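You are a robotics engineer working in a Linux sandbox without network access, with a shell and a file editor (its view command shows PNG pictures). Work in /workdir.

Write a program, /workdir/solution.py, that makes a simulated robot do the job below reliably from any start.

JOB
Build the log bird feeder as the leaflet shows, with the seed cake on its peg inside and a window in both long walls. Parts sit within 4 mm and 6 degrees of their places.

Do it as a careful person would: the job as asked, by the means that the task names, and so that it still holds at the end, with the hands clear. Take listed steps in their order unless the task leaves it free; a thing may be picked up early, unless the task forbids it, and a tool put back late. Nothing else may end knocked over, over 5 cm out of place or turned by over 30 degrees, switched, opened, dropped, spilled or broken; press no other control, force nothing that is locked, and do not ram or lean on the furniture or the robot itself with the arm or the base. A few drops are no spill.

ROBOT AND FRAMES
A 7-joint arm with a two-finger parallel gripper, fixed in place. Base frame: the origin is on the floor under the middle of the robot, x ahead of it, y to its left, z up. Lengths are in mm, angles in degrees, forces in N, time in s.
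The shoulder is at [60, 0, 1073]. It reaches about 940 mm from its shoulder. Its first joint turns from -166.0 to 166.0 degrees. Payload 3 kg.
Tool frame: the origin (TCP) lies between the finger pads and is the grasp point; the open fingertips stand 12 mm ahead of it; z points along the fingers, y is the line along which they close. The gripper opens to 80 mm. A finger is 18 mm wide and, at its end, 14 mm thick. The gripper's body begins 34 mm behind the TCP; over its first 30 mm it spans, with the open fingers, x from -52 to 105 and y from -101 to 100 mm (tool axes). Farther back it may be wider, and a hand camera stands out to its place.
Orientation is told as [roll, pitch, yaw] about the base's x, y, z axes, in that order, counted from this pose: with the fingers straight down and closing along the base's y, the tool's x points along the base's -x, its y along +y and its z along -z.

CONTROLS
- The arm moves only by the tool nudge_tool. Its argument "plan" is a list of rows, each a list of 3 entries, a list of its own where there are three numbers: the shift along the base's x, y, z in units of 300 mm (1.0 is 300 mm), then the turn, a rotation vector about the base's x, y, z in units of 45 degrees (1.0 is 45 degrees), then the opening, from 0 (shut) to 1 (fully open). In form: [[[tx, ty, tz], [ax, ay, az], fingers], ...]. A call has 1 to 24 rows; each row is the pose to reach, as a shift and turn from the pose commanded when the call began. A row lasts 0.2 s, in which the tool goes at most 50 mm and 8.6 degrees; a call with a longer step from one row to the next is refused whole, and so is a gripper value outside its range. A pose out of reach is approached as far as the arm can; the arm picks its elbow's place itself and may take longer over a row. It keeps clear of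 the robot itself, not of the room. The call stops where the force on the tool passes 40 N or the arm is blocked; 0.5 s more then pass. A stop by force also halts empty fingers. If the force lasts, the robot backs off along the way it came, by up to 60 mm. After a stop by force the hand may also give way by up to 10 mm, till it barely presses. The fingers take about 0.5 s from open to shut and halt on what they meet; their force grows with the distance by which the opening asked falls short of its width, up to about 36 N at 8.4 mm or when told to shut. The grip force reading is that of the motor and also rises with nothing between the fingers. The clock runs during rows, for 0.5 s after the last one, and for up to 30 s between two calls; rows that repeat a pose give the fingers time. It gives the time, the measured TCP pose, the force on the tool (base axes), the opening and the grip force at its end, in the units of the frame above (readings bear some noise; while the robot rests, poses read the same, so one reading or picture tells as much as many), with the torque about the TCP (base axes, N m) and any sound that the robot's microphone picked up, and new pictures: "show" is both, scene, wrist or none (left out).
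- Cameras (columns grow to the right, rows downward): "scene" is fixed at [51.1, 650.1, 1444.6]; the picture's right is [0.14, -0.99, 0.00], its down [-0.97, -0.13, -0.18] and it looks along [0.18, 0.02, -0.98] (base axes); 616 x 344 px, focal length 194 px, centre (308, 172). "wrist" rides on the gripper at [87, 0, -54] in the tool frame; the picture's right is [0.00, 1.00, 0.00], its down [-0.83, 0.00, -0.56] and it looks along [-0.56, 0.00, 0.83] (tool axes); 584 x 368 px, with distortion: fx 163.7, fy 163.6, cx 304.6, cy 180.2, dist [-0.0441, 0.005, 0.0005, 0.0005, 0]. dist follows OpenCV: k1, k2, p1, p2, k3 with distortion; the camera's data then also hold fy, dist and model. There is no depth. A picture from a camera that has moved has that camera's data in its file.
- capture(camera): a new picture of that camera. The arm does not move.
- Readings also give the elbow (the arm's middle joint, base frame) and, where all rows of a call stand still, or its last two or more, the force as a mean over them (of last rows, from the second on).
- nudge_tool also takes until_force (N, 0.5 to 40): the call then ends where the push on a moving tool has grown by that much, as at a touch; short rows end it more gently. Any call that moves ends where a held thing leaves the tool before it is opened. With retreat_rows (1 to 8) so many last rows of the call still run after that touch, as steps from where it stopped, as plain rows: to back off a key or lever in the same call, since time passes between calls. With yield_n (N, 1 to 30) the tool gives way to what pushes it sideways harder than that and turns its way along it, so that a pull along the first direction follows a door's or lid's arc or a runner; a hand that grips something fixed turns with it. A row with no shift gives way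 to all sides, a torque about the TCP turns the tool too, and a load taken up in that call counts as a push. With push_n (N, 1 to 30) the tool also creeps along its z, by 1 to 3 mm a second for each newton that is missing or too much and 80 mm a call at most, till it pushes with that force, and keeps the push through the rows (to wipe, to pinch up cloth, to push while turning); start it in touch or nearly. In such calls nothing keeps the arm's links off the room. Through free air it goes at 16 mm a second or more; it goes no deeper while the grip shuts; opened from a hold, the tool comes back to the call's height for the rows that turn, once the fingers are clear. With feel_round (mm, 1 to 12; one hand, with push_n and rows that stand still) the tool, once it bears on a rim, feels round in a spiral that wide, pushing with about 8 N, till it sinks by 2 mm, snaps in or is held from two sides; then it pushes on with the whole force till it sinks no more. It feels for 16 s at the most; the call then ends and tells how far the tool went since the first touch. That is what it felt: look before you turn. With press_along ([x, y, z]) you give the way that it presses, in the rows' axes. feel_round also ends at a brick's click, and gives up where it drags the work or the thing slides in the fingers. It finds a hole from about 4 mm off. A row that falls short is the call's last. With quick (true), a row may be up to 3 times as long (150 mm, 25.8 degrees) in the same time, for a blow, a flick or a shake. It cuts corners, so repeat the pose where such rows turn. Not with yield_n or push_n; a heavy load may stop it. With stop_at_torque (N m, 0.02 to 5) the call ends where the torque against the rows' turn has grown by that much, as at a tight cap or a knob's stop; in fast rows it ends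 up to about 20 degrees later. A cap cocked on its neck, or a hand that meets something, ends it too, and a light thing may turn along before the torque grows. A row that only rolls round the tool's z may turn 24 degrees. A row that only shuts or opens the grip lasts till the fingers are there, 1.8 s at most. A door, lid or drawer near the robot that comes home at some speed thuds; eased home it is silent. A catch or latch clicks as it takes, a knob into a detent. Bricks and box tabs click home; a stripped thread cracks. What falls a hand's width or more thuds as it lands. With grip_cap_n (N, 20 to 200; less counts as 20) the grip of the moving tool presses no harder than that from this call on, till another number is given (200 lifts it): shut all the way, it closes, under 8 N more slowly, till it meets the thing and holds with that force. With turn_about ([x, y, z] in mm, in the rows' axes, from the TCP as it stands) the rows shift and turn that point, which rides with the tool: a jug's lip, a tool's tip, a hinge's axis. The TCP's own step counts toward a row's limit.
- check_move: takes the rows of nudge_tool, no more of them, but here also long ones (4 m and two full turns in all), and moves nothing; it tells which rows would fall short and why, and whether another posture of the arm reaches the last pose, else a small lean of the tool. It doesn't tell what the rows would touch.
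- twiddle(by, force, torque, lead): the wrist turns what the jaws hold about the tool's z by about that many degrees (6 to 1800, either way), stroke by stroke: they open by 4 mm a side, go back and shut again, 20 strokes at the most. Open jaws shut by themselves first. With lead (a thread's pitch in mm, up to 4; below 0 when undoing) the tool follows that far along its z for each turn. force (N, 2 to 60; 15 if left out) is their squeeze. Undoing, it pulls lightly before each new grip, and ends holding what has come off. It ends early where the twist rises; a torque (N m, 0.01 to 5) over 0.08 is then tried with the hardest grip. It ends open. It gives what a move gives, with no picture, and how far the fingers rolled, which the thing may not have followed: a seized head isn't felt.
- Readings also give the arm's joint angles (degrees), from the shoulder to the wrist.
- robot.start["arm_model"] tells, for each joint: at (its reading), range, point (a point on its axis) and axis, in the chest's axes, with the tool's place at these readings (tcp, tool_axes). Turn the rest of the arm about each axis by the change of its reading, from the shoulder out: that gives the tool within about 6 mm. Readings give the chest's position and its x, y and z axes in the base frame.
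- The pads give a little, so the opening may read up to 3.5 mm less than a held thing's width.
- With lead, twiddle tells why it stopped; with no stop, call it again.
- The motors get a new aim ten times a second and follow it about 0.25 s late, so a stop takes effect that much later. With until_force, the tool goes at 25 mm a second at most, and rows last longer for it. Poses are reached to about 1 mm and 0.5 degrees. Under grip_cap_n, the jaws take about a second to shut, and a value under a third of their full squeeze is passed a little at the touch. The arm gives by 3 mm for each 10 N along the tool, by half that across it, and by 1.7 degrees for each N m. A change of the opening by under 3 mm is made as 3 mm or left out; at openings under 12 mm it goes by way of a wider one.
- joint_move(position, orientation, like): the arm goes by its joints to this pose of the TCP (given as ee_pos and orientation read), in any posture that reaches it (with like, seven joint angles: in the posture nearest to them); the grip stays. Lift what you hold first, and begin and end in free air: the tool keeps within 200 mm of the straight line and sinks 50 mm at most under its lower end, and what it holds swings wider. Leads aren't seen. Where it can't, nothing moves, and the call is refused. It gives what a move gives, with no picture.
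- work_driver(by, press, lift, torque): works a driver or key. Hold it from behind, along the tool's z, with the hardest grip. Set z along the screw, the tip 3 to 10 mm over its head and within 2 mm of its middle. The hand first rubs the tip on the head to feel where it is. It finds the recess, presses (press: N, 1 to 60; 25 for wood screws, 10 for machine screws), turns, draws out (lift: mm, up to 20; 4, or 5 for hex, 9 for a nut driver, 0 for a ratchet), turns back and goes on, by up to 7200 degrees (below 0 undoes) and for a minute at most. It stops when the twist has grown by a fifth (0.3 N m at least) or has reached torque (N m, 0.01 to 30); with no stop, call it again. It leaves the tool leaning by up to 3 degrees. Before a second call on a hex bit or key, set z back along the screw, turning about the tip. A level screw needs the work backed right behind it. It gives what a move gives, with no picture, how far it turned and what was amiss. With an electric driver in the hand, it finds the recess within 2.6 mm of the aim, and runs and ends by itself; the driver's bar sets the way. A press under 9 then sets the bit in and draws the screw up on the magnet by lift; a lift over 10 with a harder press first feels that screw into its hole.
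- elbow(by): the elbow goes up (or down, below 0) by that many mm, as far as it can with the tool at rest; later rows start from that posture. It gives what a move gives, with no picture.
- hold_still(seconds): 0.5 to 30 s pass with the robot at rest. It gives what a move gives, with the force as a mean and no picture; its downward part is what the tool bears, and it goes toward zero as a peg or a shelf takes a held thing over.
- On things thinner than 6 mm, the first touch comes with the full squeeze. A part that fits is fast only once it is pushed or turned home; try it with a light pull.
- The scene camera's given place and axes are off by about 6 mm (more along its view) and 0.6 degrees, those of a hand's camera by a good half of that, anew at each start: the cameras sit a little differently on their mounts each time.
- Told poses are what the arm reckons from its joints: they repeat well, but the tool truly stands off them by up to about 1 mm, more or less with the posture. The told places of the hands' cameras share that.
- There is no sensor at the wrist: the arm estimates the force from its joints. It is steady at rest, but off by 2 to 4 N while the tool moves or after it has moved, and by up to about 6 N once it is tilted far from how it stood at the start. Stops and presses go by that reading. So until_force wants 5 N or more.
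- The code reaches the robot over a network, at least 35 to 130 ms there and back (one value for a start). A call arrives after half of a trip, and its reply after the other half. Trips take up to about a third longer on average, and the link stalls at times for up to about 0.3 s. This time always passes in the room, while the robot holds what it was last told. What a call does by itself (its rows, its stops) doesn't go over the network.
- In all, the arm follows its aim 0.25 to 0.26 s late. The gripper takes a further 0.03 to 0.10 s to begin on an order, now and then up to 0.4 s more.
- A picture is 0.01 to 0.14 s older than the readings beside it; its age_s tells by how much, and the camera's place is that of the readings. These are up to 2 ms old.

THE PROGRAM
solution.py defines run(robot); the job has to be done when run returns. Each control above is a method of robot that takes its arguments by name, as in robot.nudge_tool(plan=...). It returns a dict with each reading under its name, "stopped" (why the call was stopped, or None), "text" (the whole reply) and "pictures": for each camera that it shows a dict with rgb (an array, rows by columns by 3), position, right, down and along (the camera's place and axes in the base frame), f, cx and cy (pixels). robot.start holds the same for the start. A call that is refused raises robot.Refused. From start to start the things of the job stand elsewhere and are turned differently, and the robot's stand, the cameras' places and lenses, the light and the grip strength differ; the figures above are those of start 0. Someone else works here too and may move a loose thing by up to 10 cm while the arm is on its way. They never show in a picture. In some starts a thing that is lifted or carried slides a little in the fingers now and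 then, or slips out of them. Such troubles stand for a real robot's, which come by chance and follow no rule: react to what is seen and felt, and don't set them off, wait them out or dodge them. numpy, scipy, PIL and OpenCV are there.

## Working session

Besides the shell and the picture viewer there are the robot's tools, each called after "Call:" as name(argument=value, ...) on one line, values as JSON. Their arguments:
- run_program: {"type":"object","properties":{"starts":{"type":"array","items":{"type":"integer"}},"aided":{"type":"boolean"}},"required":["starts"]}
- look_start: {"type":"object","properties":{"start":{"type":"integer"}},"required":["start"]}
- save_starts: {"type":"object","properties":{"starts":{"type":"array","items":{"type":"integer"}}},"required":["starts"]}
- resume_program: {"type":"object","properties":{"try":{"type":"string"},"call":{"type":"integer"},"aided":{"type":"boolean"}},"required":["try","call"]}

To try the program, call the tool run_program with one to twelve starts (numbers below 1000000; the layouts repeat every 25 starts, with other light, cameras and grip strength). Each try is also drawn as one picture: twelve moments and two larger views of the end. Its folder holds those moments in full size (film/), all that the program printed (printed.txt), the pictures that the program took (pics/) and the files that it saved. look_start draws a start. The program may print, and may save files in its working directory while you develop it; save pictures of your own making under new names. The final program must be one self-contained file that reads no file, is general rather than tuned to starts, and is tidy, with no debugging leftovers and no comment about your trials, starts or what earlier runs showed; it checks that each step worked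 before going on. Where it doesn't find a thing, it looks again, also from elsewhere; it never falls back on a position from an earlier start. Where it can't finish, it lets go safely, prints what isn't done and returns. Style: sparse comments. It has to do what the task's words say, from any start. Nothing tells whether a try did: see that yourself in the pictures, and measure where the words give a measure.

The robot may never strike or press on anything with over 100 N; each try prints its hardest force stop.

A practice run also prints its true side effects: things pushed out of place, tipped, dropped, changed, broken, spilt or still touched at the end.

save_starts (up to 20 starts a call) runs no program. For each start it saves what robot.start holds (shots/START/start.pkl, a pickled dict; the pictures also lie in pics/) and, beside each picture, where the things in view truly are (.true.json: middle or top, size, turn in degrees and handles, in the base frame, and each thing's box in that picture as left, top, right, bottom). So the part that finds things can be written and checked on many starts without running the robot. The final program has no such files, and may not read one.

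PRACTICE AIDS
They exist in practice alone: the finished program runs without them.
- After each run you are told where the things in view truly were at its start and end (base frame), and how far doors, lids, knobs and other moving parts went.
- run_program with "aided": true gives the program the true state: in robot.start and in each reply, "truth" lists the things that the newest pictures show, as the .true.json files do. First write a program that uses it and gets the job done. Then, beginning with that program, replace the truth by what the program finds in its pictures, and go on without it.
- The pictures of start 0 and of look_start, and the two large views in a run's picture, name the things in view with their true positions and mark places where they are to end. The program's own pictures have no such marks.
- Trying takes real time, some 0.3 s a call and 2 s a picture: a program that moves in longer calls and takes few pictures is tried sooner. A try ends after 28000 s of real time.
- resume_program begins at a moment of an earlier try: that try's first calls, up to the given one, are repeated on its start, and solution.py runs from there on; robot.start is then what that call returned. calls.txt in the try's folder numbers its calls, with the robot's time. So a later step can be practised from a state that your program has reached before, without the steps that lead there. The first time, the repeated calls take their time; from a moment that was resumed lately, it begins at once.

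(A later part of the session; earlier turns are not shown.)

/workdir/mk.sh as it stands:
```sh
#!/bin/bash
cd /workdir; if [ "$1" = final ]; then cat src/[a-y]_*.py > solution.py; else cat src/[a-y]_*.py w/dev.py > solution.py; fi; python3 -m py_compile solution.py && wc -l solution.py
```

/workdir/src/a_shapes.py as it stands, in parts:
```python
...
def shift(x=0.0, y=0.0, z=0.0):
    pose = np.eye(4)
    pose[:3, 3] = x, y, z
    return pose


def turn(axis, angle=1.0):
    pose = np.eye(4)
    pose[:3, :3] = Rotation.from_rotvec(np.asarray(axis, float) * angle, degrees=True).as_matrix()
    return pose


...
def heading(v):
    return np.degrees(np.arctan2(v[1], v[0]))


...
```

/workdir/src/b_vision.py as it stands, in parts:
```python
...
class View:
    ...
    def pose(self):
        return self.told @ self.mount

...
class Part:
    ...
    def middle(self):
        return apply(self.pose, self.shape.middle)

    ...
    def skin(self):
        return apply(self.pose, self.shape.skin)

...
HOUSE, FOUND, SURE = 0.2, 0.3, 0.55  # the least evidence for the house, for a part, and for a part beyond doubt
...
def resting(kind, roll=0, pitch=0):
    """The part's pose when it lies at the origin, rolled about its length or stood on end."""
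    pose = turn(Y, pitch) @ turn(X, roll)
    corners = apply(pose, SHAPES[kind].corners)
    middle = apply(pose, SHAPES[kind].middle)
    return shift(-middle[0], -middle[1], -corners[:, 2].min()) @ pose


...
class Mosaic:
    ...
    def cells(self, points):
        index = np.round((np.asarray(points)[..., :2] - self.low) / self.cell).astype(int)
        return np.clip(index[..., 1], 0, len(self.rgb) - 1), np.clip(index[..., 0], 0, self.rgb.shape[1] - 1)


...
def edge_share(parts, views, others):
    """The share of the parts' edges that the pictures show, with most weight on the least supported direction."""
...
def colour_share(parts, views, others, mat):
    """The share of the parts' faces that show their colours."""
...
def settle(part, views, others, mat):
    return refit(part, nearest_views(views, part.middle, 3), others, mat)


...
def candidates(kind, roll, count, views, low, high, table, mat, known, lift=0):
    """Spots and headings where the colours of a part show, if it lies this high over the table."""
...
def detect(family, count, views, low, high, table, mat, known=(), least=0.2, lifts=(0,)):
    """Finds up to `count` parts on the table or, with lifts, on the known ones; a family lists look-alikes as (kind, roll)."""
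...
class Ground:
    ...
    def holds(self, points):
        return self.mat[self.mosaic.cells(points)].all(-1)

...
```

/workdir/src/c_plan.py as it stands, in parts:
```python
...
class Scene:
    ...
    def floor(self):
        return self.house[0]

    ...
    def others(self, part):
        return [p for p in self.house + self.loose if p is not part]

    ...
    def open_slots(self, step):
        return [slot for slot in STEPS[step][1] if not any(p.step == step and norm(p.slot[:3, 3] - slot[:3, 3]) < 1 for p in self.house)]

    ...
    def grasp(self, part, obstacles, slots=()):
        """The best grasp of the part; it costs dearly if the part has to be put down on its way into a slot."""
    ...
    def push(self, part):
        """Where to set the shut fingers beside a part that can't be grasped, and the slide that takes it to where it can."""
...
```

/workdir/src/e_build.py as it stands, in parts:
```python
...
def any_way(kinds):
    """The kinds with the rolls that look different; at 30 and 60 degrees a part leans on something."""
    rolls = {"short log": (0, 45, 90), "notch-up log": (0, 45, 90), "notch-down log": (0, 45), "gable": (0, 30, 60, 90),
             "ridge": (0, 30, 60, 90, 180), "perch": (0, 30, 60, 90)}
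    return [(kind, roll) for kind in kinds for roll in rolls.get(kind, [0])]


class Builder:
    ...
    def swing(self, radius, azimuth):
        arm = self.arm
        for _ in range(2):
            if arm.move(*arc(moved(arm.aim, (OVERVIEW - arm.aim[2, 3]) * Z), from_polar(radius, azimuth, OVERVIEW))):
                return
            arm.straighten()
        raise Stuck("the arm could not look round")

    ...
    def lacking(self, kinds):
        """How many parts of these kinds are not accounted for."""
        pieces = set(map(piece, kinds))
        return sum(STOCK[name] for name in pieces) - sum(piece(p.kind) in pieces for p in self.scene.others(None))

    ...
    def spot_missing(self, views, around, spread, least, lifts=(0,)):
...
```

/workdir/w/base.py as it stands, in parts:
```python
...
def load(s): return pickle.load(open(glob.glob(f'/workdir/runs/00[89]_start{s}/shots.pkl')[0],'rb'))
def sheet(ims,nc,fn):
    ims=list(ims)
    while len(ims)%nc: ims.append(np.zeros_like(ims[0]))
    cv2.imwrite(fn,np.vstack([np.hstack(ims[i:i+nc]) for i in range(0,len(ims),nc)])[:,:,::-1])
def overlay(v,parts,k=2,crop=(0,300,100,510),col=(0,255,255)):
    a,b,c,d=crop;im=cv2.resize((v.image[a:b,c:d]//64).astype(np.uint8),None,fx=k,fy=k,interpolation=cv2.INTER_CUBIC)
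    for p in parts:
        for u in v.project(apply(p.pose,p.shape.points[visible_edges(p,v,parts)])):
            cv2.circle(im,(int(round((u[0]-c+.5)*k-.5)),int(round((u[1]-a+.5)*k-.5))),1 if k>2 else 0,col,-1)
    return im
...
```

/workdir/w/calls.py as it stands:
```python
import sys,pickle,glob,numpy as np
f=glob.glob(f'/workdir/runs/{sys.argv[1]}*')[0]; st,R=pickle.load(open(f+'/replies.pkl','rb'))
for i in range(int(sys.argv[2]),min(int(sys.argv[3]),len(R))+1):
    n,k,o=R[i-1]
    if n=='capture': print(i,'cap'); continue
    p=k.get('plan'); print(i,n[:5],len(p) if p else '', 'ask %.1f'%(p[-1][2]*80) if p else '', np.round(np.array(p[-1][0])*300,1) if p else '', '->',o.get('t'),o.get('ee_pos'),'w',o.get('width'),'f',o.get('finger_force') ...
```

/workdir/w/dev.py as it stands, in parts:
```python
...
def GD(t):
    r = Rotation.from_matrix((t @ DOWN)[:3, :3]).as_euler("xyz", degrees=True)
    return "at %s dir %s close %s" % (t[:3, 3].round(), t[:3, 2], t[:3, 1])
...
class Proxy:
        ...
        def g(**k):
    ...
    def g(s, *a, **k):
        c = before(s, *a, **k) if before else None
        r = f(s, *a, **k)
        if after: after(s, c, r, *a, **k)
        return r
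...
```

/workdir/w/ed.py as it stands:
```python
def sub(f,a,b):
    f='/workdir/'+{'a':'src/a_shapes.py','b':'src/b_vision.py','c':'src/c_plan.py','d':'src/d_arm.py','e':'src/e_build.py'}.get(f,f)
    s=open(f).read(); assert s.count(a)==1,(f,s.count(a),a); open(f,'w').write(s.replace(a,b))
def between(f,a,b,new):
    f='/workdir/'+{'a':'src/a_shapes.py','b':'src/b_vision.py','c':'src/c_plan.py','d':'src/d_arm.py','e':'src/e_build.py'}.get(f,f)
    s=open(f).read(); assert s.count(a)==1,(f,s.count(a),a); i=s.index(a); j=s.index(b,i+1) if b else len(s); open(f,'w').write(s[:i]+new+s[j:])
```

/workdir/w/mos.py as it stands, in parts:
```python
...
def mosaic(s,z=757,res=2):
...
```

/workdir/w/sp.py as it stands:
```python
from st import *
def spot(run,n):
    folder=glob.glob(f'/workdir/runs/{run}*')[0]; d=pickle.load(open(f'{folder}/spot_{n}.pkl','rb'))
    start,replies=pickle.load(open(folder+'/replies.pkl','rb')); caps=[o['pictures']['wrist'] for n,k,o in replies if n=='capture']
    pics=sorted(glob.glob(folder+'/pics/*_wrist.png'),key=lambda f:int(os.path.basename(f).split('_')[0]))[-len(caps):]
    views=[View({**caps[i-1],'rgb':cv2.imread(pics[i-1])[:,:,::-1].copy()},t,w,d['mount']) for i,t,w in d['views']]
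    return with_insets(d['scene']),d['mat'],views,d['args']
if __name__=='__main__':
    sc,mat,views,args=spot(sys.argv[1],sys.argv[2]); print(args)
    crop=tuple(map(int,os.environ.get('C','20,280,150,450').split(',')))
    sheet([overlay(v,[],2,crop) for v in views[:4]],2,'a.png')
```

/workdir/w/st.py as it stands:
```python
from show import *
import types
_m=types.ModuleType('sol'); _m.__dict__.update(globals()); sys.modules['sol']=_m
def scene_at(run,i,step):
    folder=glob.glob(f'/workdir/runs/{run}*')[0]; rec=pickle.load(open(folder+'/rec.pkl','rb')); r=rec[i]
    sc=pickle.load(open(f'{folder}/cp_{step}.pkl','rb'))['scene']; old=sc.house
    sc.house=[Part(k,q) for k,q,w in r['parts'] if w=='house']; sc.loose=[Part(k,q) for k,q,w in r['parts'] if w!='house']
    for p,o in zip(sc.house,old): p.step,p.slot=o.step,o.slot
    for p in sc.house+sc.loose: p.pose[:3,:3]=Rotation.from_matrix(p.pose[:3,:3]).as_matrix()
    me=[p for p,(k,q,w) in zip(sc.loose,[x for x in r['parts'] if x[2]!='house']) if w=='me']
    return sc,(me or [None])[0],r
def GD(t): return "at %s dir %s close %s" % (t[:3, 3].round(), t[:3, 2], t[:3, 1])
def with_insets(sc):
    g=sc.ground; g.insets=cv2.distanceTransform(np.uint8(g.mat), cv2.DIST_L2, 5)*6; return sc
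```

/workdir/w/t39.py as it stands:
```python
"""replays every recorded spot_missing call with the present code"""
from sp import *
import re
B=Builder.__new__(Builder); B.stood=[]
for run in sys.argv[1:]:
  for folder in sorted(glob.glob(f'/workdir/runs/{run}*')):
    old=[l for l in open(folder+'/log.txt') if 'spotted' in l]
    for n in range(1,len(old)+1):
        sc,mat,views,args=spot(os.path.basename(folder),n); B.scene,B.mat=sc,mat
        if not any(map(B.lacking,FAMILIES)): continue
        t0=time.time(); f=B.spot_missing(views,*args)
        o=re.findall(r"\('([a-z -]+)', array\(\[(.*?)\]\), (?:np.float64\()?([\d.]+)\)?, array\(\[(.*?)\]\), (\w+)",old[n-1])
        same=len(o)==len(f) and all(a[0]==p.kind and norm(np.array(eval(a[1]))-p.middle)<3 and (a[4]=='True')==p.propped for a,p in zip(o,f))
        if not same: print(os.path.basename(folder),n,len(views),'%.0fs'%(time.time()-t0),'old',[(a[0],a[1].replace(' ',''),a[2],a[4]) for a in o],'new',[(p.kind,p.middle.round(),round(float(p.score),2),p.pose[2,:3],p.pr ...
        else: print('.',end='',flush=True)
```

Call:
resume_program(try="056_start563", call=295)

```text
start 563: the program ran to its end; ended at 711 s after 133 calls; force stops 0; side effects: none; picture: runs/057_start563/film.png
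truly, at the start (base frame, mm): feeder floor middle [547.0, 389.0, 758.0], turned 135.0 degrees; seed cake middle [482.0, 245.0, 752.0], turned -165.0 degrees; short log middle [28.0, 625.0, 752.0], turned 36.0 degrees; short log middle [79.0, 530.0, 752.0], turned 17.0 degrees; window log middle [201.0, 772.0, 752.0], turned -154.0 degrees; window log middle [224.0, 664.0, 752.0], turned 27.0 degrees; short log middle [347.0, 193.0, 752.0], turned -23.0 degrees; short log middle [200.0, 438.0, 752.0], turned 34.0 degrees; window log middle [226.0, 559.0, 752.0], turned 46.0 degrees; window log middle [311.0, 572.0, 752.0], turned 56.0 degrees; short log middle [247.0, 408.0, 752.0], turned 49.0 degrees; short log middle [272.0, 371.0, 752.0], turned 45.0 degrees; gable middle [378.0, 522.0, 764.0], turned 62.0 degrees; roof half middle [679.0, 277.0, 750.0], turned -43.0 degrees; gable middle [360.0, 382.0, 764.0], turned 50.0 degrees; roof half middle [773.0, 152.0, 750.0], turned 150.0 degrees
truly, at the end (base frame, mm): feeder floor middle [551.0, 394.0, 758.0], turned 137.0 degrees; gable middle [571.0, 415.0, 842.0], turned 137.0 degrees; roof half middle [587.0, 342.0, 854.0], turned -43.0 degrees; gable middle [511.0, 350.0, 842.0], turned 137.0 degrees; roof half middle [496.0, 425.0, 854.0], turned 137.0 degrees; ridge beam middle [542.0, 383.0, 866.0], turned -133.0 degrees; leaflet middle [627.0, 645.0, 873.0], turned -41.0 degrees
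The bird feeder is built.
real 884 s, 32 pictures
```

```bash
cd /workdir; head -30 runs/057_start563/log.txt | cut -c1-170; cat w/sum.sh
```

```text
 295  472  481 === STEP 6 perch
 295  472  482   DRAW BACK [-38.39 -17.81   0.02]
 297  490  507   house True [0.52] [-0.61  0.52  0.1   0.    0.    0.07]
 299  494  511   grip 17.2 42.3
 306  503  533   HOUSE MOVED [ 0.95 -3.31 -0.23  0.    0.    0.85]
 306  503  533   CHECK
 308  514  542   house True [0.5] [-0.09  0.43 -0.19 -0.   -0.    0.41]
 308  514  542   slot [-0.77 -0.4   0.01 -0.    0.   -0.13]
 308  514  542     seat short log 0.70 [ 0.54  0.27 -0.   -0.04  0.46 -0.37] 1.2
 308  514  542   seated 0.70 [-0.23 -0.12  0.01 -0.    0.   -0.5 ]
 310  520  548   house True [0.48] [ 0.12 -0.74  0.55 -0.    0.   -0.24]
 310  520  548   slot [-0.77 -0.43  0.01 -0.    0.   -0.15]
 310  520  548     seat short log 0.74 [-0.16  0.02 -0.11 -0.18  0.27 -0.18] 0.5
 310  520  548   seated 0.74 [-0.93 -0.41  0.01 -0.    0.   -0.33]
 310  520  548   DRAWN [15.93 35.01  0.23  0.    0.    1.08] [-2.27 -4.25 -0.22]
 310  520  553 pick perch [654. -54. 756.] c6.0 at [ 0.  0. 32.] dir [ 0.  0. -1.] close [0. 1. 0.] open 32
 312  528  559   there True perch 0.73 [ 0.76  0.04  0.   -0.    0.   -0.24]
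 315  532  564   grip 9.0 41.5
 319  540  574   held 0.61 [-0.36  0.21  0.63 -0.36  0.09 -0.05] w 9.0
 321  541  577   held 0.62 [-0.    0.11  0.12  0.01 -0.04  0.1 ] w 9.0
 321  541  578   house True [0.26, 0.3] [-1.16 -0.75  0.17 -0.    0.    0.46]
 321  541  578   slot [ 0. -0.  0. -0.  0. -0.]
 323  544  583   insert from [-0.25 -0.6  14.92  0.15  0.06 -0.03]
 324  546  588      down [-0.12 -0.89  0.52  0.15  0.06 -0.13] [-3.9, -2.0, 7.6]
 324  546  588   inserted 0.5
 328  550  596   house True [0.34, 0.34] [ 0.21  1.86 -0.49 -0.    0.   -0.13]
 328  550  596   slot [ 0. -0. -0. -0.  0.  0.]
 328  550  596     seat perch 0.63 [-0.07 -2.77  0.92 -0.25  0.11  0.07] 3.0
 328  550  596   seated 0.63 [-0.07 -2.77 -0.   -0.   -0.    0.07]
 328  550  596 === STEP 7 gable
#!/bin/bash
# sum.sh RUN: the notable lines of each try
for d in /workdir/runs/$1_*; do echo "## $(basename $d) $(grep '=== STEP' $d/log.txt | tail -1 | cut -c1-40) rings $(grep -c ' ring ' $d/log.txt) | $(tail -1 $d/log.txt)"; grep -E 'STOP|FAILED|NOT SEATED|ASIDE|SEARCH|GONE|BACK OFF|SOUND|False|Error|SLID|DRAG|ROLL|CHECK|MOVED' $d/log.txt | grep -vE 'SLID cake|left the tool.* 4[5-8]\.[0-9]$' | sed 's/; the commanded pose is now the measured one//' | cut -c1-${W:-190} | head -${H:-14}; done
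```

```bash
cd /workdir; echo "056_start563 1" > resume.txt; echo "until=1" > dev.txt; cd w; cat > t49.py <<'EOF'
from sp import *
sc,mat,views,args=spot('056_start564',5)
known=sc.others(None)
for roll in (-90,90,-60,-70):
    t0=time.time()
    print(roll,[(s.round(),y) for s,y in candidates('roof half',roll,3,views,args[0][:2]-260,args[0][:2]+260,sc.table,mat,known)],'%.1f'%(time.time()-t0))
# slid-off guesses
for side in (0,180):
  for lean in (60,68,76):
    rest=resting('roof half',-lean)
    p=Part('roof half',sc.floor.pose@turn(Z,side-90)@shift(0,105)@rest,True)
    for k in range(2):
        settle(p,views,known,mat); print(side,lean,'%.2f'%p.score,(inv(sc.floor.pose)@shift(*p.middle))[:3,3].round(),p.pose[2,:3])
EOF
OMP_NUM_THREADS=1 python3 t49.py
```

```text
-90 [(array([712., 152.]), np.float64(0.0)), (array([ 457., -106.]), np.float64(272.0)), (array([ 634., -136.]), np.float64(180.0))] 0.4
90 [(array([712., 152.]), np.float64(180.0)), (array([ 457., -106.]), np.float64(92.0)), (array([ 634., -136.]), np.float64(0.0))] 0.4
-60 [(array([706., 143.]), np.float64(0.0)), (array([ 634., -136.]), np.float64(180.0)), (array([ 766., -145.]), np.float64(176.0))] 0.4
-70 [(array([ 634., -133.]), np.float64(180.0)), (array([694., 146.]), np.float64(0.0)), (array([ 685., -169.]), np.float64(356.0))] 0.4
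0 60 0.00 [106.   1.  51.] [ 0.   -0.87  0.5 ]
0 60 0.00 [107.   2.  51.] [ 0.01 -0.87  0.49]
0 68 0.00 [106.   0.  53.] [-0.   -0.93  0.37]
0 68 0.00 [107.   0.  53.] [ 0.   -0.93  0.38]
0 76 0.15 [111.   4.  52.] [-0.03 -0.97  0.22]
0 76 0.25 [107.   4.  56.] [-0.03 -0.98  0.21]
180 60 0.02 [-107.   -0.   50.] [-0.01 -0.88  0.48]
180 60 0.03 [-108.   -2.   47.] [-0.06 -0.87  0.48]
180 68 0.05 [-103.   -0.   57.] [ 0.08 -0.93  0.36]
180 68 0.04 [-103.   -3.   57.] [ 0.11 -0.93  0.35]
180 76 0.11 [-105.    3.   56.] [ 0.07 -0.96  0.26]
180 76 0.12 [-102.    0.   66.] [ 0.07 -0.96  0.29]
```

Call:
resume_program(try="056_start563", call=101)

```text
start 563: the program ran to its end; ended at 285 s after 57 calls; force stops 0; side effects: none; picture: runs/058_start563/film.png
truly, at the start (base frame, mm): feeder floor middle [547.0, 389.0, 758.0], turned 135.0 degrees; seed cake middle [482.0, 245.0, 752.0], turned -165.0 degrees; short log middle [28.0, 625.0, 752.0], turned 36.0 degrees; short log middle [79.0, 530.0, 752.0], turned 17.0 degrees; window log middle [201.0, 772.0, 752.0], turned -154.0 degrees; window log middle [224.0, 664.0, 752.0], turned 27.0 degrees; short log middle [347.0, 193.0, 752.0], turned -23.0 degrees; short log middle [200.0, 438.0, 752.0], turned 34.0 degrees; window log middle [226.0, 559.0, 752.0], turned 46.0 degrees; window log middle [311.0, 572.0, 752.0], turned 56.0 degrees; short log middle [247.0, 408.0, 752.0], turned 49.0 degrees; short log middle [272.0, 371.0, 752.0], turned 45.0 degrees; gable middle [378.0, 522.0, 764.0], turned 62.0 degrees; roof half middle [679.0, 277.0, 750.0], turned -43.0 degrees; gable middle [360.0, 382.0, 764.0], turned 50.0 degrees; roof half middle [773.0, 152.0, 750.0], turned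 150.0 degrees
truly, at the end (base frame, mm): feeder floor middle [549.0, 391.0, 758.0], turned 136.0 degrees; seed cake middle [538.0, 380.0, 768.0], turned -150.0 degrees; short log middle [28.0, 625.0, 752.0], turned 36.0 degrees; short log middle [79.0, 530.0, 752.0], turned 17.0 degrees; window log middle [201.0, 772.0, 752.0], turned -154.0 degrees; window log middle [224.0, 664.0, 752.0], turned 27.0 degrees; short log middle [497.0, 421.0, 768.0], turned -134.0 degrees; short log middle [200.0, 438.0, 752.0], turned 34.0 degrees; window log middle [226.0, 559.0, 752.0], turned 46.0 degrees; window log middle [311.0, 572.0, 752.0], turned 56.0 degrees; short log middle [247.0, 408.0, 752.0], turned 49.0 degrees; short log middle [580.0, 340.0, 768.0], turned 45.0 degrees; gable middle [378.0, 522.0, 764.0], turned 62.0 degrees; roof half middle [679.0, 277.0, 750.0], turned -43.0 degrees; gable middle [360.0, 382.0, 764.0], turned 50.0 degrees; roof half middle [773.0, 152.0, 750.0], turned 150.0 degrees
The bird feeder is built.
real 317 s, 14 pictures
```

```bash
cd /workdir; : > dev.txt; head -20 runs/058_start563/log.txt | cut -c1-170
```

```text
 101  179  160 === STEP 1 short log
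 101  179  173   DRAW BACK [-37.74 -15.66   0.29]
 103  197  186   house True [0.64] [ 0.28  0.3   0.63 -0.   -0.   -0.02]
 105  201  191   grip 17.6 42.3
 112  212  210   HOUSE MOVED [-0.52 -0.74 -0.97 -0.    0.   -0.3 ]
 112  212  210   CHECK
 114  219  217   house True [0.73] [-0.17  0.13  0.11 -0.   -0.    0.02]
 114  219  217   slot [ 0. -0.  0. -0. -0.  0.]
 114  219  217     seat cake 0.86 [-0.23 -0.43 -2.11  0.43  0.73  0.01] 2.6
 114  219  217   seated 0.86 [-0.23 -0.43  0.    0.    0.    0.01]
 114  219  217   DRAWN [15.9  36.01 -0.23 -0.   -0.   -0.3 ] [-1.35 -0.74  0.52]
 114  219  221 pick short log [348. 193. 751.] c1.3 at [ 0.  0. 20.] dir [ 0.  0. -1.] close [0. 1. 0.] open 40
 117  230  231   there True short log 0.77 [ 0.    0.33  0.   -0.   -0.   -0.06]
 120  234  235   grip 17.1 42.1
 124  242  250   held 0.75 [-0.36  0.53  0.64 -0.49 -0.03 -0.06] w 17.1
 126  243  252   held 0.68 [ 0.   -0.13 -0.02 -0.16  0.   -0.02] w 17.1
 126  243  252   house True [0.58] [-0.16 -0.01  0.44 -0.    0.   -0.05]
 126  243  252   slot [ 0. -0. -0. -0.  0.  0.]
 128  245  255   insert from [ 0.93  0.99  9.61  0.06 -0.23  0.04]
 129  246  258      down [ 1.    0.56  6.31  0.05 -0.03  0.04] [-2.0, -2.2, 1.9]
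```

```bash
cd /workdir; echo "dev.txt: [$(cat dev.txt)]"; wc -l src/*.py | tail -1; ls runs | tail -3; grep -c "draw_back" src/e_build.py solution.py
```

```text
dev.txt: []
  1969 total
056_start572
057_start563
058_start563
src/e_build.py:2
solution.py:2
```

```bash
cd /workdir/w; cat > t49.py <<'EOF'
from sp import *
sc,mat,views,args=spot('056_start564',5)
known=sc.others(None)
print('floor',sc.floor.pose[:3,3],heading(sc.floor.pose[:,0]))
for fam in ([0,-90,-60],[0,-90,-60,-75],[0,-90,-65]):
    t0=time.time()
    f=detect([('roof half',r) for r in fam],1,views,args[0][:2]-260,args[0][:2]+260,sc.table,mat,known,0.1,(0,))
    print(fam,[(p.middle.round(),round(float(p.score),2),p.pose[2,:3],p.propped) for p in f],'%.0fs'%(time.time()-t0),flush=True)
p=Part('roof half',shift(711,131,sc.table)@turn(Z,0)@resting('roof half',68),True)
best=None
for yaw in (0,180):
  for r in (-60,-68,-76):
    p=Part('roof half',shift(711,131,sc.table)@turn(Z,yaw)@resting('roof half',r),True)
    for k in range(3): settle(p,views,known,mat)
    print(yaw,r,'%.2f'%p.score,p.middle.round(),p.pose[2,:3],'%.0f'%heading(p.pose[:,0]), edge_share([p],views,known), colour_share([p],views,known,mat))
    best=p if best is None or p.score>best.score else best
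pickle.dump(best.pose,open('roofpose.pkl','wb'))
sheet([overlay(v,[best],2,(0,280,120,470)) for v in views[:4]],2,'a.png')
EOF
OMP_NUM_THREADS=1 python3 t49.py
```

```text
floor [691.99  11.6  741.27] -90.17270154706414
[0, -90, -60] [(array([713., 135., 791.]), 0.53, array([-0.02, -0.85,  0.52]), True)] 12s
[0, -90, -60, -75] [(array([713., 135., 791.]), 0.53, array([-0.02, -0.85,  0.52]), True)] 14s
[0, -90, -65] [(array([713., 137., 790.]), 0.41, array([-0.03, -0.9 ,  0.44]), True)] 11s
0 -60 0.75 [712. 133. 789.] [-0.   -0.81  0.59] -0 0.7719690026022197 0.9720456010716803
0 -68 0.35 [712. 133. 792.] [-0.04 -0.91  0.41] 1 0.35325314190602175 0.9260536568549772
0 -76 0.20 [712. 135. 789.] [-0.02 -0.97  0.26] 0 0.27708945390654427 0.7918901377572463
180 -60 0.04 [709. 126. 802.] [ 0.02 -0.89  0.45] 179 0.14281211349350623 0.3432763083411729
180 -68 0.05 [709. 128. 797.] [ 0.04 -0.95  0.31] 180 0.12702970586915585 0.34302782805903115
180 -76 0.04 [709. 128. 798.] [ 0.05 -0.95  0.31] -180 0.12207231374297786 0.3378009086774027
```

```bash
cd /workdir/w; cat > t50.py <<'EOF'
from sp import *
sc,mat,views,args=spot('056_start564',5)
p=Part('roof half',pickle.load(open('roofpose.pkl','rb')),True); sc.loose.append(p)
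print('lowest',p.skin[:,2].min()-sc.table,'top',p.skin[:,2].max()-sc.table)
t0=time.time(); g=sc.grasp(p,sc.others(p),sc.open_slots(9)); print('grasp',g.cost,g.tool is not None and GD(p.pose@g.tool),g.roll,'%.1f'%(time.time()-t0))
t0=time.time(); g=sc.push(p); print('push',g.cost,g.tool is not None and GD(p.pose@g.tool),g.slide,'%.1f'%(time.time()-t0))
print('leaflet',sc.fixtures[0].pose[:3,3],heading(sc.fixtures[0].pose[:,0]))
EOF
OMP_NUM_THREADS=1 python3 t50.py
```

```text
lowest 0.14639770553958442 top 89.2809794970957
grasp 29.573333333333334 at [649. 155. 784.] dir [-0.01 -0.63 -0.78] close [ 0.01  0.78 -0.63] -15 0.6
push 10.847777591122158 at [607. 137. 766.] dir [ 0.17 -0.3  -0.94] close [0.99 0.02 0.17] [60.   -0.51  0.  ] 14.5
leaflet [867.19 -42.08 740.44] -89.80409795637426
```

```bash
cd /workdir/w; cat t42.py; python3 calls.py 056_start564 447 453 | cut -c1-200
```

```text
from sp import *
d=pickle.load(open('/workdir/runs/051_start517/spot_2.pkl','rb'))
sc=with_insets(d['scene'])
for c in (Scene,Part,Ground,Mosaic,Shape): c.__module__='sol'
pickle.dump(dict(scene=sc,mat=d['mat'],arm={'mount':d['mount']},step=7,calls=365,t=586),open('/workdir/runs/051_start517/cp_99.pkl','wb'))
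447 cap
448 nudge 11 ask 80.0 [ 48.2 -19.3  22.5] -> 741.8 [-108.1, 495.9, 913.0] w 80.0 f 0.0 [-2.8, 0.7, 0.2] 
449 cap
450 nudge 4 ask 80.0 [  0.    0.  151.9] -> 748.9 [-108.5, 496.0, 1065.4] w 80.0 f 0.0 [-2.3, 0.2, -1.7] 
451 joint    -> 750.6 [-109.2, 497.0, 1064.9] w 80.0 f 0.1 [-2.3, -0.5, 0.5] 
452 nudge 24 ask 80.0 [ 766.4 -284.6  -94.8] -> 756.0 [657.6, 211.3, 970.4] w 80.0 f 0.1 [-1.7, 0.7, -0.3] 
453 nudge 5 ask 80.0 [  59.5 -200.9  -19.7] -> 757.8 [716.5, 10.2, 950.5] w 80.0 f 0.1 [-1.4, -0.3, 0.9] 
```

```bash
cd /workdir/w; python3 - <<'EOF'
from ed import *
sub('e','''"ridge": (0, 30, 60, 90, 180), "perch": (0, 30, 60, 90)}''','''"ridge": (0, 30, 60, 90, 180), "perch": (0, 30, 60, 90), "roof half": (0, -30, -60, -90)}''')
EOF
cat > t51.py <<'EOF'
from sp import *
d=pickle.load(open('/workdir/runs/056_start564/spot_5.pkl','rb'))
sc=with_insets(d['scene']); print(len(sc.house),[p.kind for p in sc.loose])
for c in (Scene,Part,Ground,Mosaic,Shape): c.__module__='sol'
pickle.dump(dict(scene=sc,mat=d['mat'],arm={'mount':d['mount']},step=9,calls=451,t=751),open('/workdir/runs/056_start564/cp_99.pkl','wb'))
EOF
OMP_NUM_THREADS=1 python3 t51.py; cd ..; ./mk.sh; echo "056_start564 99" > resume.txt
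```

```text
17 []
2044 solution.py
```

Call:
resume_program(try="056_start564", call=451)

```text
start 564: the program ran to its end; ended at 842 s after 49 calls; force stops 0; side effects: none; picture: runs/059_start564/film.png
truly, at the start (base frame, mm): feeder floor middle [675.0, 10.0, 758.0], turned -90.0 degrees; seed cake middle [816.0, -54.0, 752.0], turned -51.0 degrees; short log middle [555.0, 430.0, 752.0], turned 0.0 degrees; short log middle [536.0, 504.0, 752.0], turned 35.0 degrees; window log middle [781.0, 497.0, 752.0], turned 73.0 degrees; window log middle [781.0, 388.0, 752.0], turned 0.0 degrees; short log middle [523.0, 354.0, 752.0], turned -32.0 degrees; short log middle [560.0, 278.0, 752.0], turned -2.0 degrees; window log middle [715.0, 335.0, 752.0], turned -5.0 degrees; window log middle [746.0, 273.0, 752.0], turned 8.0 degrees; short log middle [539.0, 221.0, 752.0], turned 9.0 degrees; short log middle [514.0, 6.0, 752.0], turned -63.0 degrees; gable middle [783.0, 221.0, 764.0], turned 5.0 degrees; roof half middle [758.0, -192.0, 750.0], turned -94.0 degrees; gable middle [690.0, 146.0, 764.0], turned 11.0 degrees; roof half middle [614.0, -380.0, 750.0], turned -104.0 degrees
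truly, at the end (base frame, mm): feeder floor middle [675.0, 9.0, 758.0], turned -90.0 degrees; window log middle [647.0, 9.0, 780.0], turned 90.0 degrees; window log middle [648.0, 9.0, 805.0], turned 90.0 degrees; short log middle [691.0, -49.0, 768.0], turned 0.0 degrees; gable middle [736.0, 8.0, 842.0], turned 90.0 degrees; roof half middle [691.0, -53.0, 854.0], turned -90.0 degrees; gable middle [648.0, 9.0, 842.0], turned 90.0 degrees; roof half middle [691.0, 71.0, 854.0], turned 90.0 degrees; ridge beam middle [691.0, 9.0, 866.0], turned 180.0 degrees; perch middle [603.0, 9.0, 773.0], turned -90.0 degrees; leaflet middle [964.0, -43.0, 873.0], turned -90.0 degrees
The bird feeder is built.
real 895 s, 15 pictures
```

```bash
cd /workdir; head -70 runs/059_start564/log.txt | cut -c1-200
```

```text
 451  751  756 === STEP 9 roof half
 451  751  756   SEARCH [('roof half', 1)] [676.99  11.65 758.52]
 454  758  765    spotted 1 (260, 0.55, (0,)) []
 460  768  790    spotted 4 (260, 0.4, (0, 25, 60, 95)) [('roof half', array([712., 131., 789.]), 0.71, array([-0.  , -0.82,  0.57]), True)]
 460  768  790   SEARCHED [('roof half', array([712., 131., 789.]), 0.71, array([-0.  , -0.82,  0.57]), True)] missing []
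 460  768  791 pick roof half [712. 131. 789.] c30.6 at [-63.  17.  24.] dir [ 0.    0.26 -0.97] close [-0.    0.97  0.26] open 26
 462  785  804   there True roof half 0.60 [ 0.19  1.04  1.    0.24  0.09 -0.08]
 465  790  812   grip 12.0 32.0
 466  791  816   SET ASIDE
 467  791  818   held 0.55 [ 0.67  0.16  3.65 -2.7  -0.88  0.75] w 11.5
 469  794  826   held 0.61 [ 0.06  0.25 -0.85  0.54  0.38  0.07] w 11.5
 474  801  834   there True roof half 0.78 [ 0.43 -0.98  0.    0.    0.   -0.54]
 474  801  834 pick roof half [725. 307. 750.] c2.0 at [-0. 17. 21.] dir [ 0.  0. -1.] close [0. 1. 0.] open 33
 476  802  837   there True roof half 0.70 [-0.05  0.12  0.   -0.    0.    0.25]
 479  807  841   grip 11.3 31.6
 482  811  847   held 0.65 [-0.53  0.22  0.43  0.33 -0.06 -0.11] w 11.3
 484  812  850   held 0.64 [-0.17 -0.   -0.15 -0.13  0.09 -0.02] w 11.3
 484  812  851   house True [0.3, 0.3] [ 0.15 -1.24 -0.93 -0.   -0.   -0.17]
 484  812  851   slot [ 1.   -0.5  -0.23  0.    0.04 -0.1 ]
 486  817  857   insert from [  0.05 -10.12  21.79   0.39  -0.08   0.26]
 487  820  867      down [ 0.54  0.27 -0.01  0.49 -0.08  0.26] [-3.7, -1.2, 7.8]
 487  820  867   inserted -0.0
 491  825  876   house True [0.56] [-0.32  0.5   0.51  0.   -0.   -0.06]
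 491  825  876   slot [ 1.01 -0.48 -0.22  0.    0.03 -0.06]
 491  825  876     seat roof half 0.67 [-1.7   0.32  0.04  0.01 -0.13  0.33] 2.2
 491  825  876   seated 0.67 [-0.69 -0.2  -0.1   0.   -0.12  0.26]
 493  829  880   straighten [41.1, 49.1, -37.8, 81.6, 5.6, 61.9, 10.0] [8.5, 30.1, -0.1, 76.8, 0.1, 73.2, 8.5]
 493  829  880 === STEP 10 end
 495  831  883   house True [0.56] [ 0.66  0.45  0.55 -0.   -0.    0.19]
 495  831  883   slot [ 0. -0.  0.  0. -0.  0.]
 495  831  883     seat perch 0.63 [-0.39 -0.12 -0.18 -0.32  0.07  0.12] 0.5
 495  831  883   seated 0.63 [-0.39 -0.12 -0.   -0.    0.    0.12]
 497  835  888   house True [0.7] [ 0.64  0.2  -0.6   0.    0.    0.04]
 497  835  888   slot [-1.01  0.47  0.21 -0.    0.04 -0.09]
 497  835  888     seat roof half 0.74 [ 1.16  0.34  0.16  0.12 -0.3   0.05] 1.4
 497  835  888   seated 0.74 [ 0.15  0.81  0.36 -0.   -0.03  0.07]
 499  840  893   house True [0.73] [-1.23  0.29  0.29  0.   -0.   -0.12]
 499  840  893   slot [ 0.94 -0.46 -0.21  0.    0.03 -0.08]
 499  840  893     seat roof half 0.78 [-1.39  0.38  0.41 -0.37  0.15  0.38] 2.0
 499  840  893   seated 0.78 [-0.45  0.01  0.    0.   -0.08  0.18]
 500  842  895 END pics 15
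```

```bash
cd /workdir; cp -r src bak/src_ctx13b; echo "dev.txt: [$(cat dev.txt)]"; cd w; L=$(grep -l "SEARCH \[('roof half'" ../runs/04[3-9]*/log.txt ../runs/05[0-6]*/log.txt | cut -d/ -f3); echo $L; cat > t52.py <<'EOF'
from sp import *
import re
B=Builder.__new__(Builder); B.stood=[]
for name in sys.argv[1:]:
    folder='/workdir/runs/'+name
    old=[l for l in open(folder+'/log.txt') if 'spotted' in l]
    for n in range(1,min(len(old),14)+1):
        try: sc,mat,views,args=spot(name,n)
        except Exception as e: continue
        B.scene,B.mat=sc,mat
        if not B.lacking(['roof half']) or len(views)>4: continue
        t0=time.time(); f=B.spot_missing(views,*args)
        o=re.findall(r"\('([a-z -]+)', array\(\[(.*?)\]\), (?:np.float64\()?([\d.]+)\)?, array\(\[(.*?)\]\), (\w+)",old[n-1])
        print(name,n,len(views),'%.0fs'%(time.time()-t0),'old',[(a[1].replace(' ',''),a[2],a[4]) for a in o],'new',[(p.middle.round(),round(float(p.score),2),p.pose[2,:3],p.propped) for p in f],flush=True)
EOF
OMP_NUM_THREADS=1 timeout 560 python3 t52.py $L
```

```text
dev.txt: []
043_start433 043_start434 044_start439 045_start456 049_start459 050_start501 050_start514 054_start528 055_start544 056_start549 056_start550 056_start564 056_start568
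043_start433 1 1 1s old [('714.,299.,750.', '0.8', 'False')] new [(array([714., 299., 750.]), 0.8, array([0., 0., 1.]), False)]
043_start434 1 1 1s old [('799.,262.,749.', '0.77', 'False')] new [(array([799., 262., 749.]), 0.77, array([ 0., -0.,  1.]), False)]
044_start439 4 1 2s old [('754.,-212.,749.', '0.81', 'False')] new [(array([ 754., -212.,  749.]), 0.81, array([0., 0., 1.]), False)]
045_start456 1 1 1s old [('754.,269.,750.', '0.67', 'False')] new [(array([754., 269., 750.]), 0.67, array([ 0., -0.,  1.]), False)]
049_start459 5 1 2s old [('834.,311.,749.', '0.78', 'False')] new [(array([834., 311., 749.]), 0.78, array([-0.,  0.,  1.]), False)]
049_start459 6 1 2s old [('837.,305.,749.', '0.78', 'False')] new [(array([837., 305., 749.]), 0.78, array([0., 0., 1.]), False)]
050_start501 1 1 1s old [('695.,-338.,750.', '0.76', 'False')] new [(array([ 695., -338.,  750.]), 0.76, array([-0.,  0.,  1.]), False)]
050_start514 5 1 1s old [('624.,-347.,750.', '0.78', 'False')] new [(array([ 624., -347.,  750.]), 0.78, array([ 0., -0.,  1.]), False)]
054_start528 2 1 1s old [('946.,-15.,749.', '0.72', 'False')] new [(array([946., -15., 749.]), 0.72, array([0., 0., 1.]), False)]
055_start544 2 1 1s old [('676.,267.,750.', '0.82', 'False')] new [(array([676., 267., 750.]), 0.82, array([ 0., -0.,  1.]), False)]
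056_start549 2 1 1s old [('826.,178.,751.', '0.73', 'False')] new [(array([826., 178., 751.]), 0.73, array([-0., -0.,  1.]), False)]
056_start550 8 1 2s old [('552.,379.,749.', '0.82', 'False')] new [(array([552., 379., 749.]), 0.82, array([0., 0., 1.]), False)]
056_start564 4 1 2s old [] new []
056_start564 5 4 11s old [] new []
056_start564 7 1 3s old [] new []
056_start564 8 3 16s old [] new []
056_start564 9 1 3s old [] new []
056_start564 10 4 16s old [] new [(array([712., 134., 791.]), 0.45, array([-0.01, -0.86,  0.5 ]), True)]
056_start564 12 1 3s old [] new []
056_start564 13 3 13s old [] new []
056_start568 12 1 1s old [('539.,358.,750.', '0.86', 'False')] new [(array([539., 358., 750.]), 0.86, array([0., 0., 1.]), False)]
```

```bash
cd /workdir/w; cat > t53.py <<'EOF'
from sp import *
_id=identify
def identify(part,*a):
    r=_id(part,*a); print('   id',part.middle.round(),part.pose[2,:3],part.propped,'%.2f'%part.score,'->',r.middle.round(),r.pose[2,:3],'%.2f'%r.score); return r
import base
detect.__globals__['identify']=identify
for n in (5,10):
    sc,mat,views,args=spot('056_start564',n); known=sc.others(None); print(n)
    f=detect(any_way(['roof half']),1,views,args[0][:2]-260,args[0][:2]+260,sc.table,mat,known,0.4,(0,25,60,95))
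EOF
OMP_NUM_THREADS=1 python3 t53.py
```

```text
5
   id [704. 118. 791.] [-0.   -1.   -0.02] True 0.14 -> [704. 106. 760.] [ 0.05 -0.14  0.99] 0.22
10
   id [711. 122. 789.] [-0.03 -1.   -0.02] True 0.13 -> [712. 134. 791.] [-0.01 -0.86  0.5 ] 0.45
   id [835. -74. 750.] [-0. -0.  1.] False 0.11 -> [853. -68. 786.] [ 0.1  -0.82  0.56] 0.27
   id [ 455. -133.  793.] [-0. -1.  0.] False 0.08 -> [ 454. -123.  793.] [ 0. -1.  0.] 0.10
```

```bash
cd /workdir/w; python3 - <<'EOF'
from ed import *
sub('b','''    for _ in range(2):
        if best.propped and FOUND / 2 < best.score < SURE:
            best = max(best, settle(copy.copy(best), views, others, mat), key=lambda p: p.score)
''','''    for trial in sorted((p for p in tried if p.propped), key=lambda p: -p.score)[:4] * 2:
        if best.score < SURE and trial.score > FOUND / 3:
            best = max(copy.copy(best), settle(trial, views, others, mat), key=lambda p: p.score - 0.06 * p.propped)
''')
EOF
OMP_NUM_THREADS=1 python3 t53.py; (OMP_NUM_THREADS=1 timeout 500 python3 t39.py 051 045 > r1.txt 2>&1 &) ; OMP_NUM_THREADS=1 timeout 500 python3 t39.py 050 056 > r2.txt 2>&1; cat r1.txt r2.txt | cut -c1-330
```

```text
5
   id [704. 118. 791.] [-0.   -1.   -0.02] True 0.14 -> [704. 134. 792.] [ 0.03 -0.85  0.52] 0.24
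10
   id [711. 122. 789.] [-0.03 -1.   -0.02] True 0.13 -> [712. 133. 789.] [-0.   -0.82  0.58] 0.73
   id [835. -74. 750.] [-0. -0.  1.] False 0.11 -> [853. -68. 786.] [ 0.1  -0.82  0.56] 0.27
   id [ 455. -133.  793.] [-0. -1.  0.] False 0.08 -> [ 454. -123.  793.] [ 0. -1.  0.] 0.10
.........051_start517 2 1 2s old [] new [('gable', array([438., 581., 764.]), 0.68, array([-0.  ,  0.62,  0.79]), True)]
051_start517 3 4 10s old [] new [('gable', array([438., 581., 765.]), 0.64, array([-0.01,  0.62,  0.79]), True)]
051_start517 4 7 19s old [('notch-up log', '429.,584.,748.', '0.19', 'False')] new [('gable', array([439., 581., 765.]), 0.55, array([-0.02,  0.64,  0.77]), True)]
.051_start517 6 4 12s old [] new [('gable', array([438., 581., 765.]), 0.53, array([-0.01,  0.62,  0.78]), True)]
051_start517 7 7 20s old [('notch-down log', '429.,584.,751.', '0.19', 'False')] new [('gable', array([439., 581., 765.]), 0.53, array([-0.01,  0.62,  0.78]), True)]
.................045_start453 4 7 18s old [] new [('notch-down log', array([662., 270., 791.]), 0.17, array([0.1 , 0.15, 0.98]), True)]
.......050_start500 1 1 2s old [] new [('gable', array([252., 640., 765.]), 0.68, array([ 0., -0.,  1.]), False)]
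.................................................056_start564 6 7 15s old [('roof half', '-117.,523.,746.', '0.27', 'True')] new [('roof half', array([-227.,  565.,  791.]), 0.47, array([ 0.  , -0.87,  0.5 ]), True)]
.056_start564 8 3 18s old [] new [('roof half', array([-215.,  391.,  794.]), 0.42, array([ 0.01, -1.  , -0.  ]), True)]
.056_start564 10 4 17s old [] new [('roof half', array([712., 133., 789.]), 0.73, array([-0.  , -0.82,  0.58]), True)]
056_start564 11 7 21s old [('roof half', '949.,-154.,750.', '0.17', 'False')] new [('roof half', array([-147.,  489.,  794.]), 0.38, array([ 0.11, -0.99, -0.  ]), True)]
........056_start568 7 1 1s old [] new [('gable', array([332., 613., 756.]), 0.69, array([0.01, 0.96, 0.27]), True)]
.....
```

```bash
cd /workdir/w; cat > t54.py <<'EOF'
from sp import *
B=Builder.__new__(Builder); B.stood=[]
sc,mat,views,args=spot('056_start564',8); B.scene,B.mat=sc,mat
f=B.spot_missing(views,*args)
for p in f: print(p.middle,p.score,sc.ground.holds(p.middle[None]))
for q in ((-227,565),(-147,489),(-117,523)): print(q,sc.ground.holds(np.array([q])))
sheet([overlay(v,f,1.4,(0,368,0,584)) for v in views[:3]],2,'a.png')
worst=[]
for folder in sorted(glob.glob('/workdir/runs/05[456]_start*')):
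    s=pickle.load(open(folder+'/cp_0.pkl','rb'))['scene']
    worst.append(min(s.ground.insets[s.ground.mosaic.cells(p.middle)] for p in s.loose))
print(np.sort(np.round(worst)))
EOF
OMP_NUM_THREADS=1 python3 t54.py
```

```text
[-215.49  390.77  793.98] 0.4234030571214305 False
(-227, 565) False
(-147, 489) False
(-117, 523) False
[ 0.  0.  0.  0.  6.  6.  6.  6.  6.  8.  8. 12. 12. 13. 13. 13. 13. 17. 17. 22. 22. 22. 22. 25. 25. 30. 30. 30. 30. 30. 30. 38. 38. 42. 42. 42.]
```

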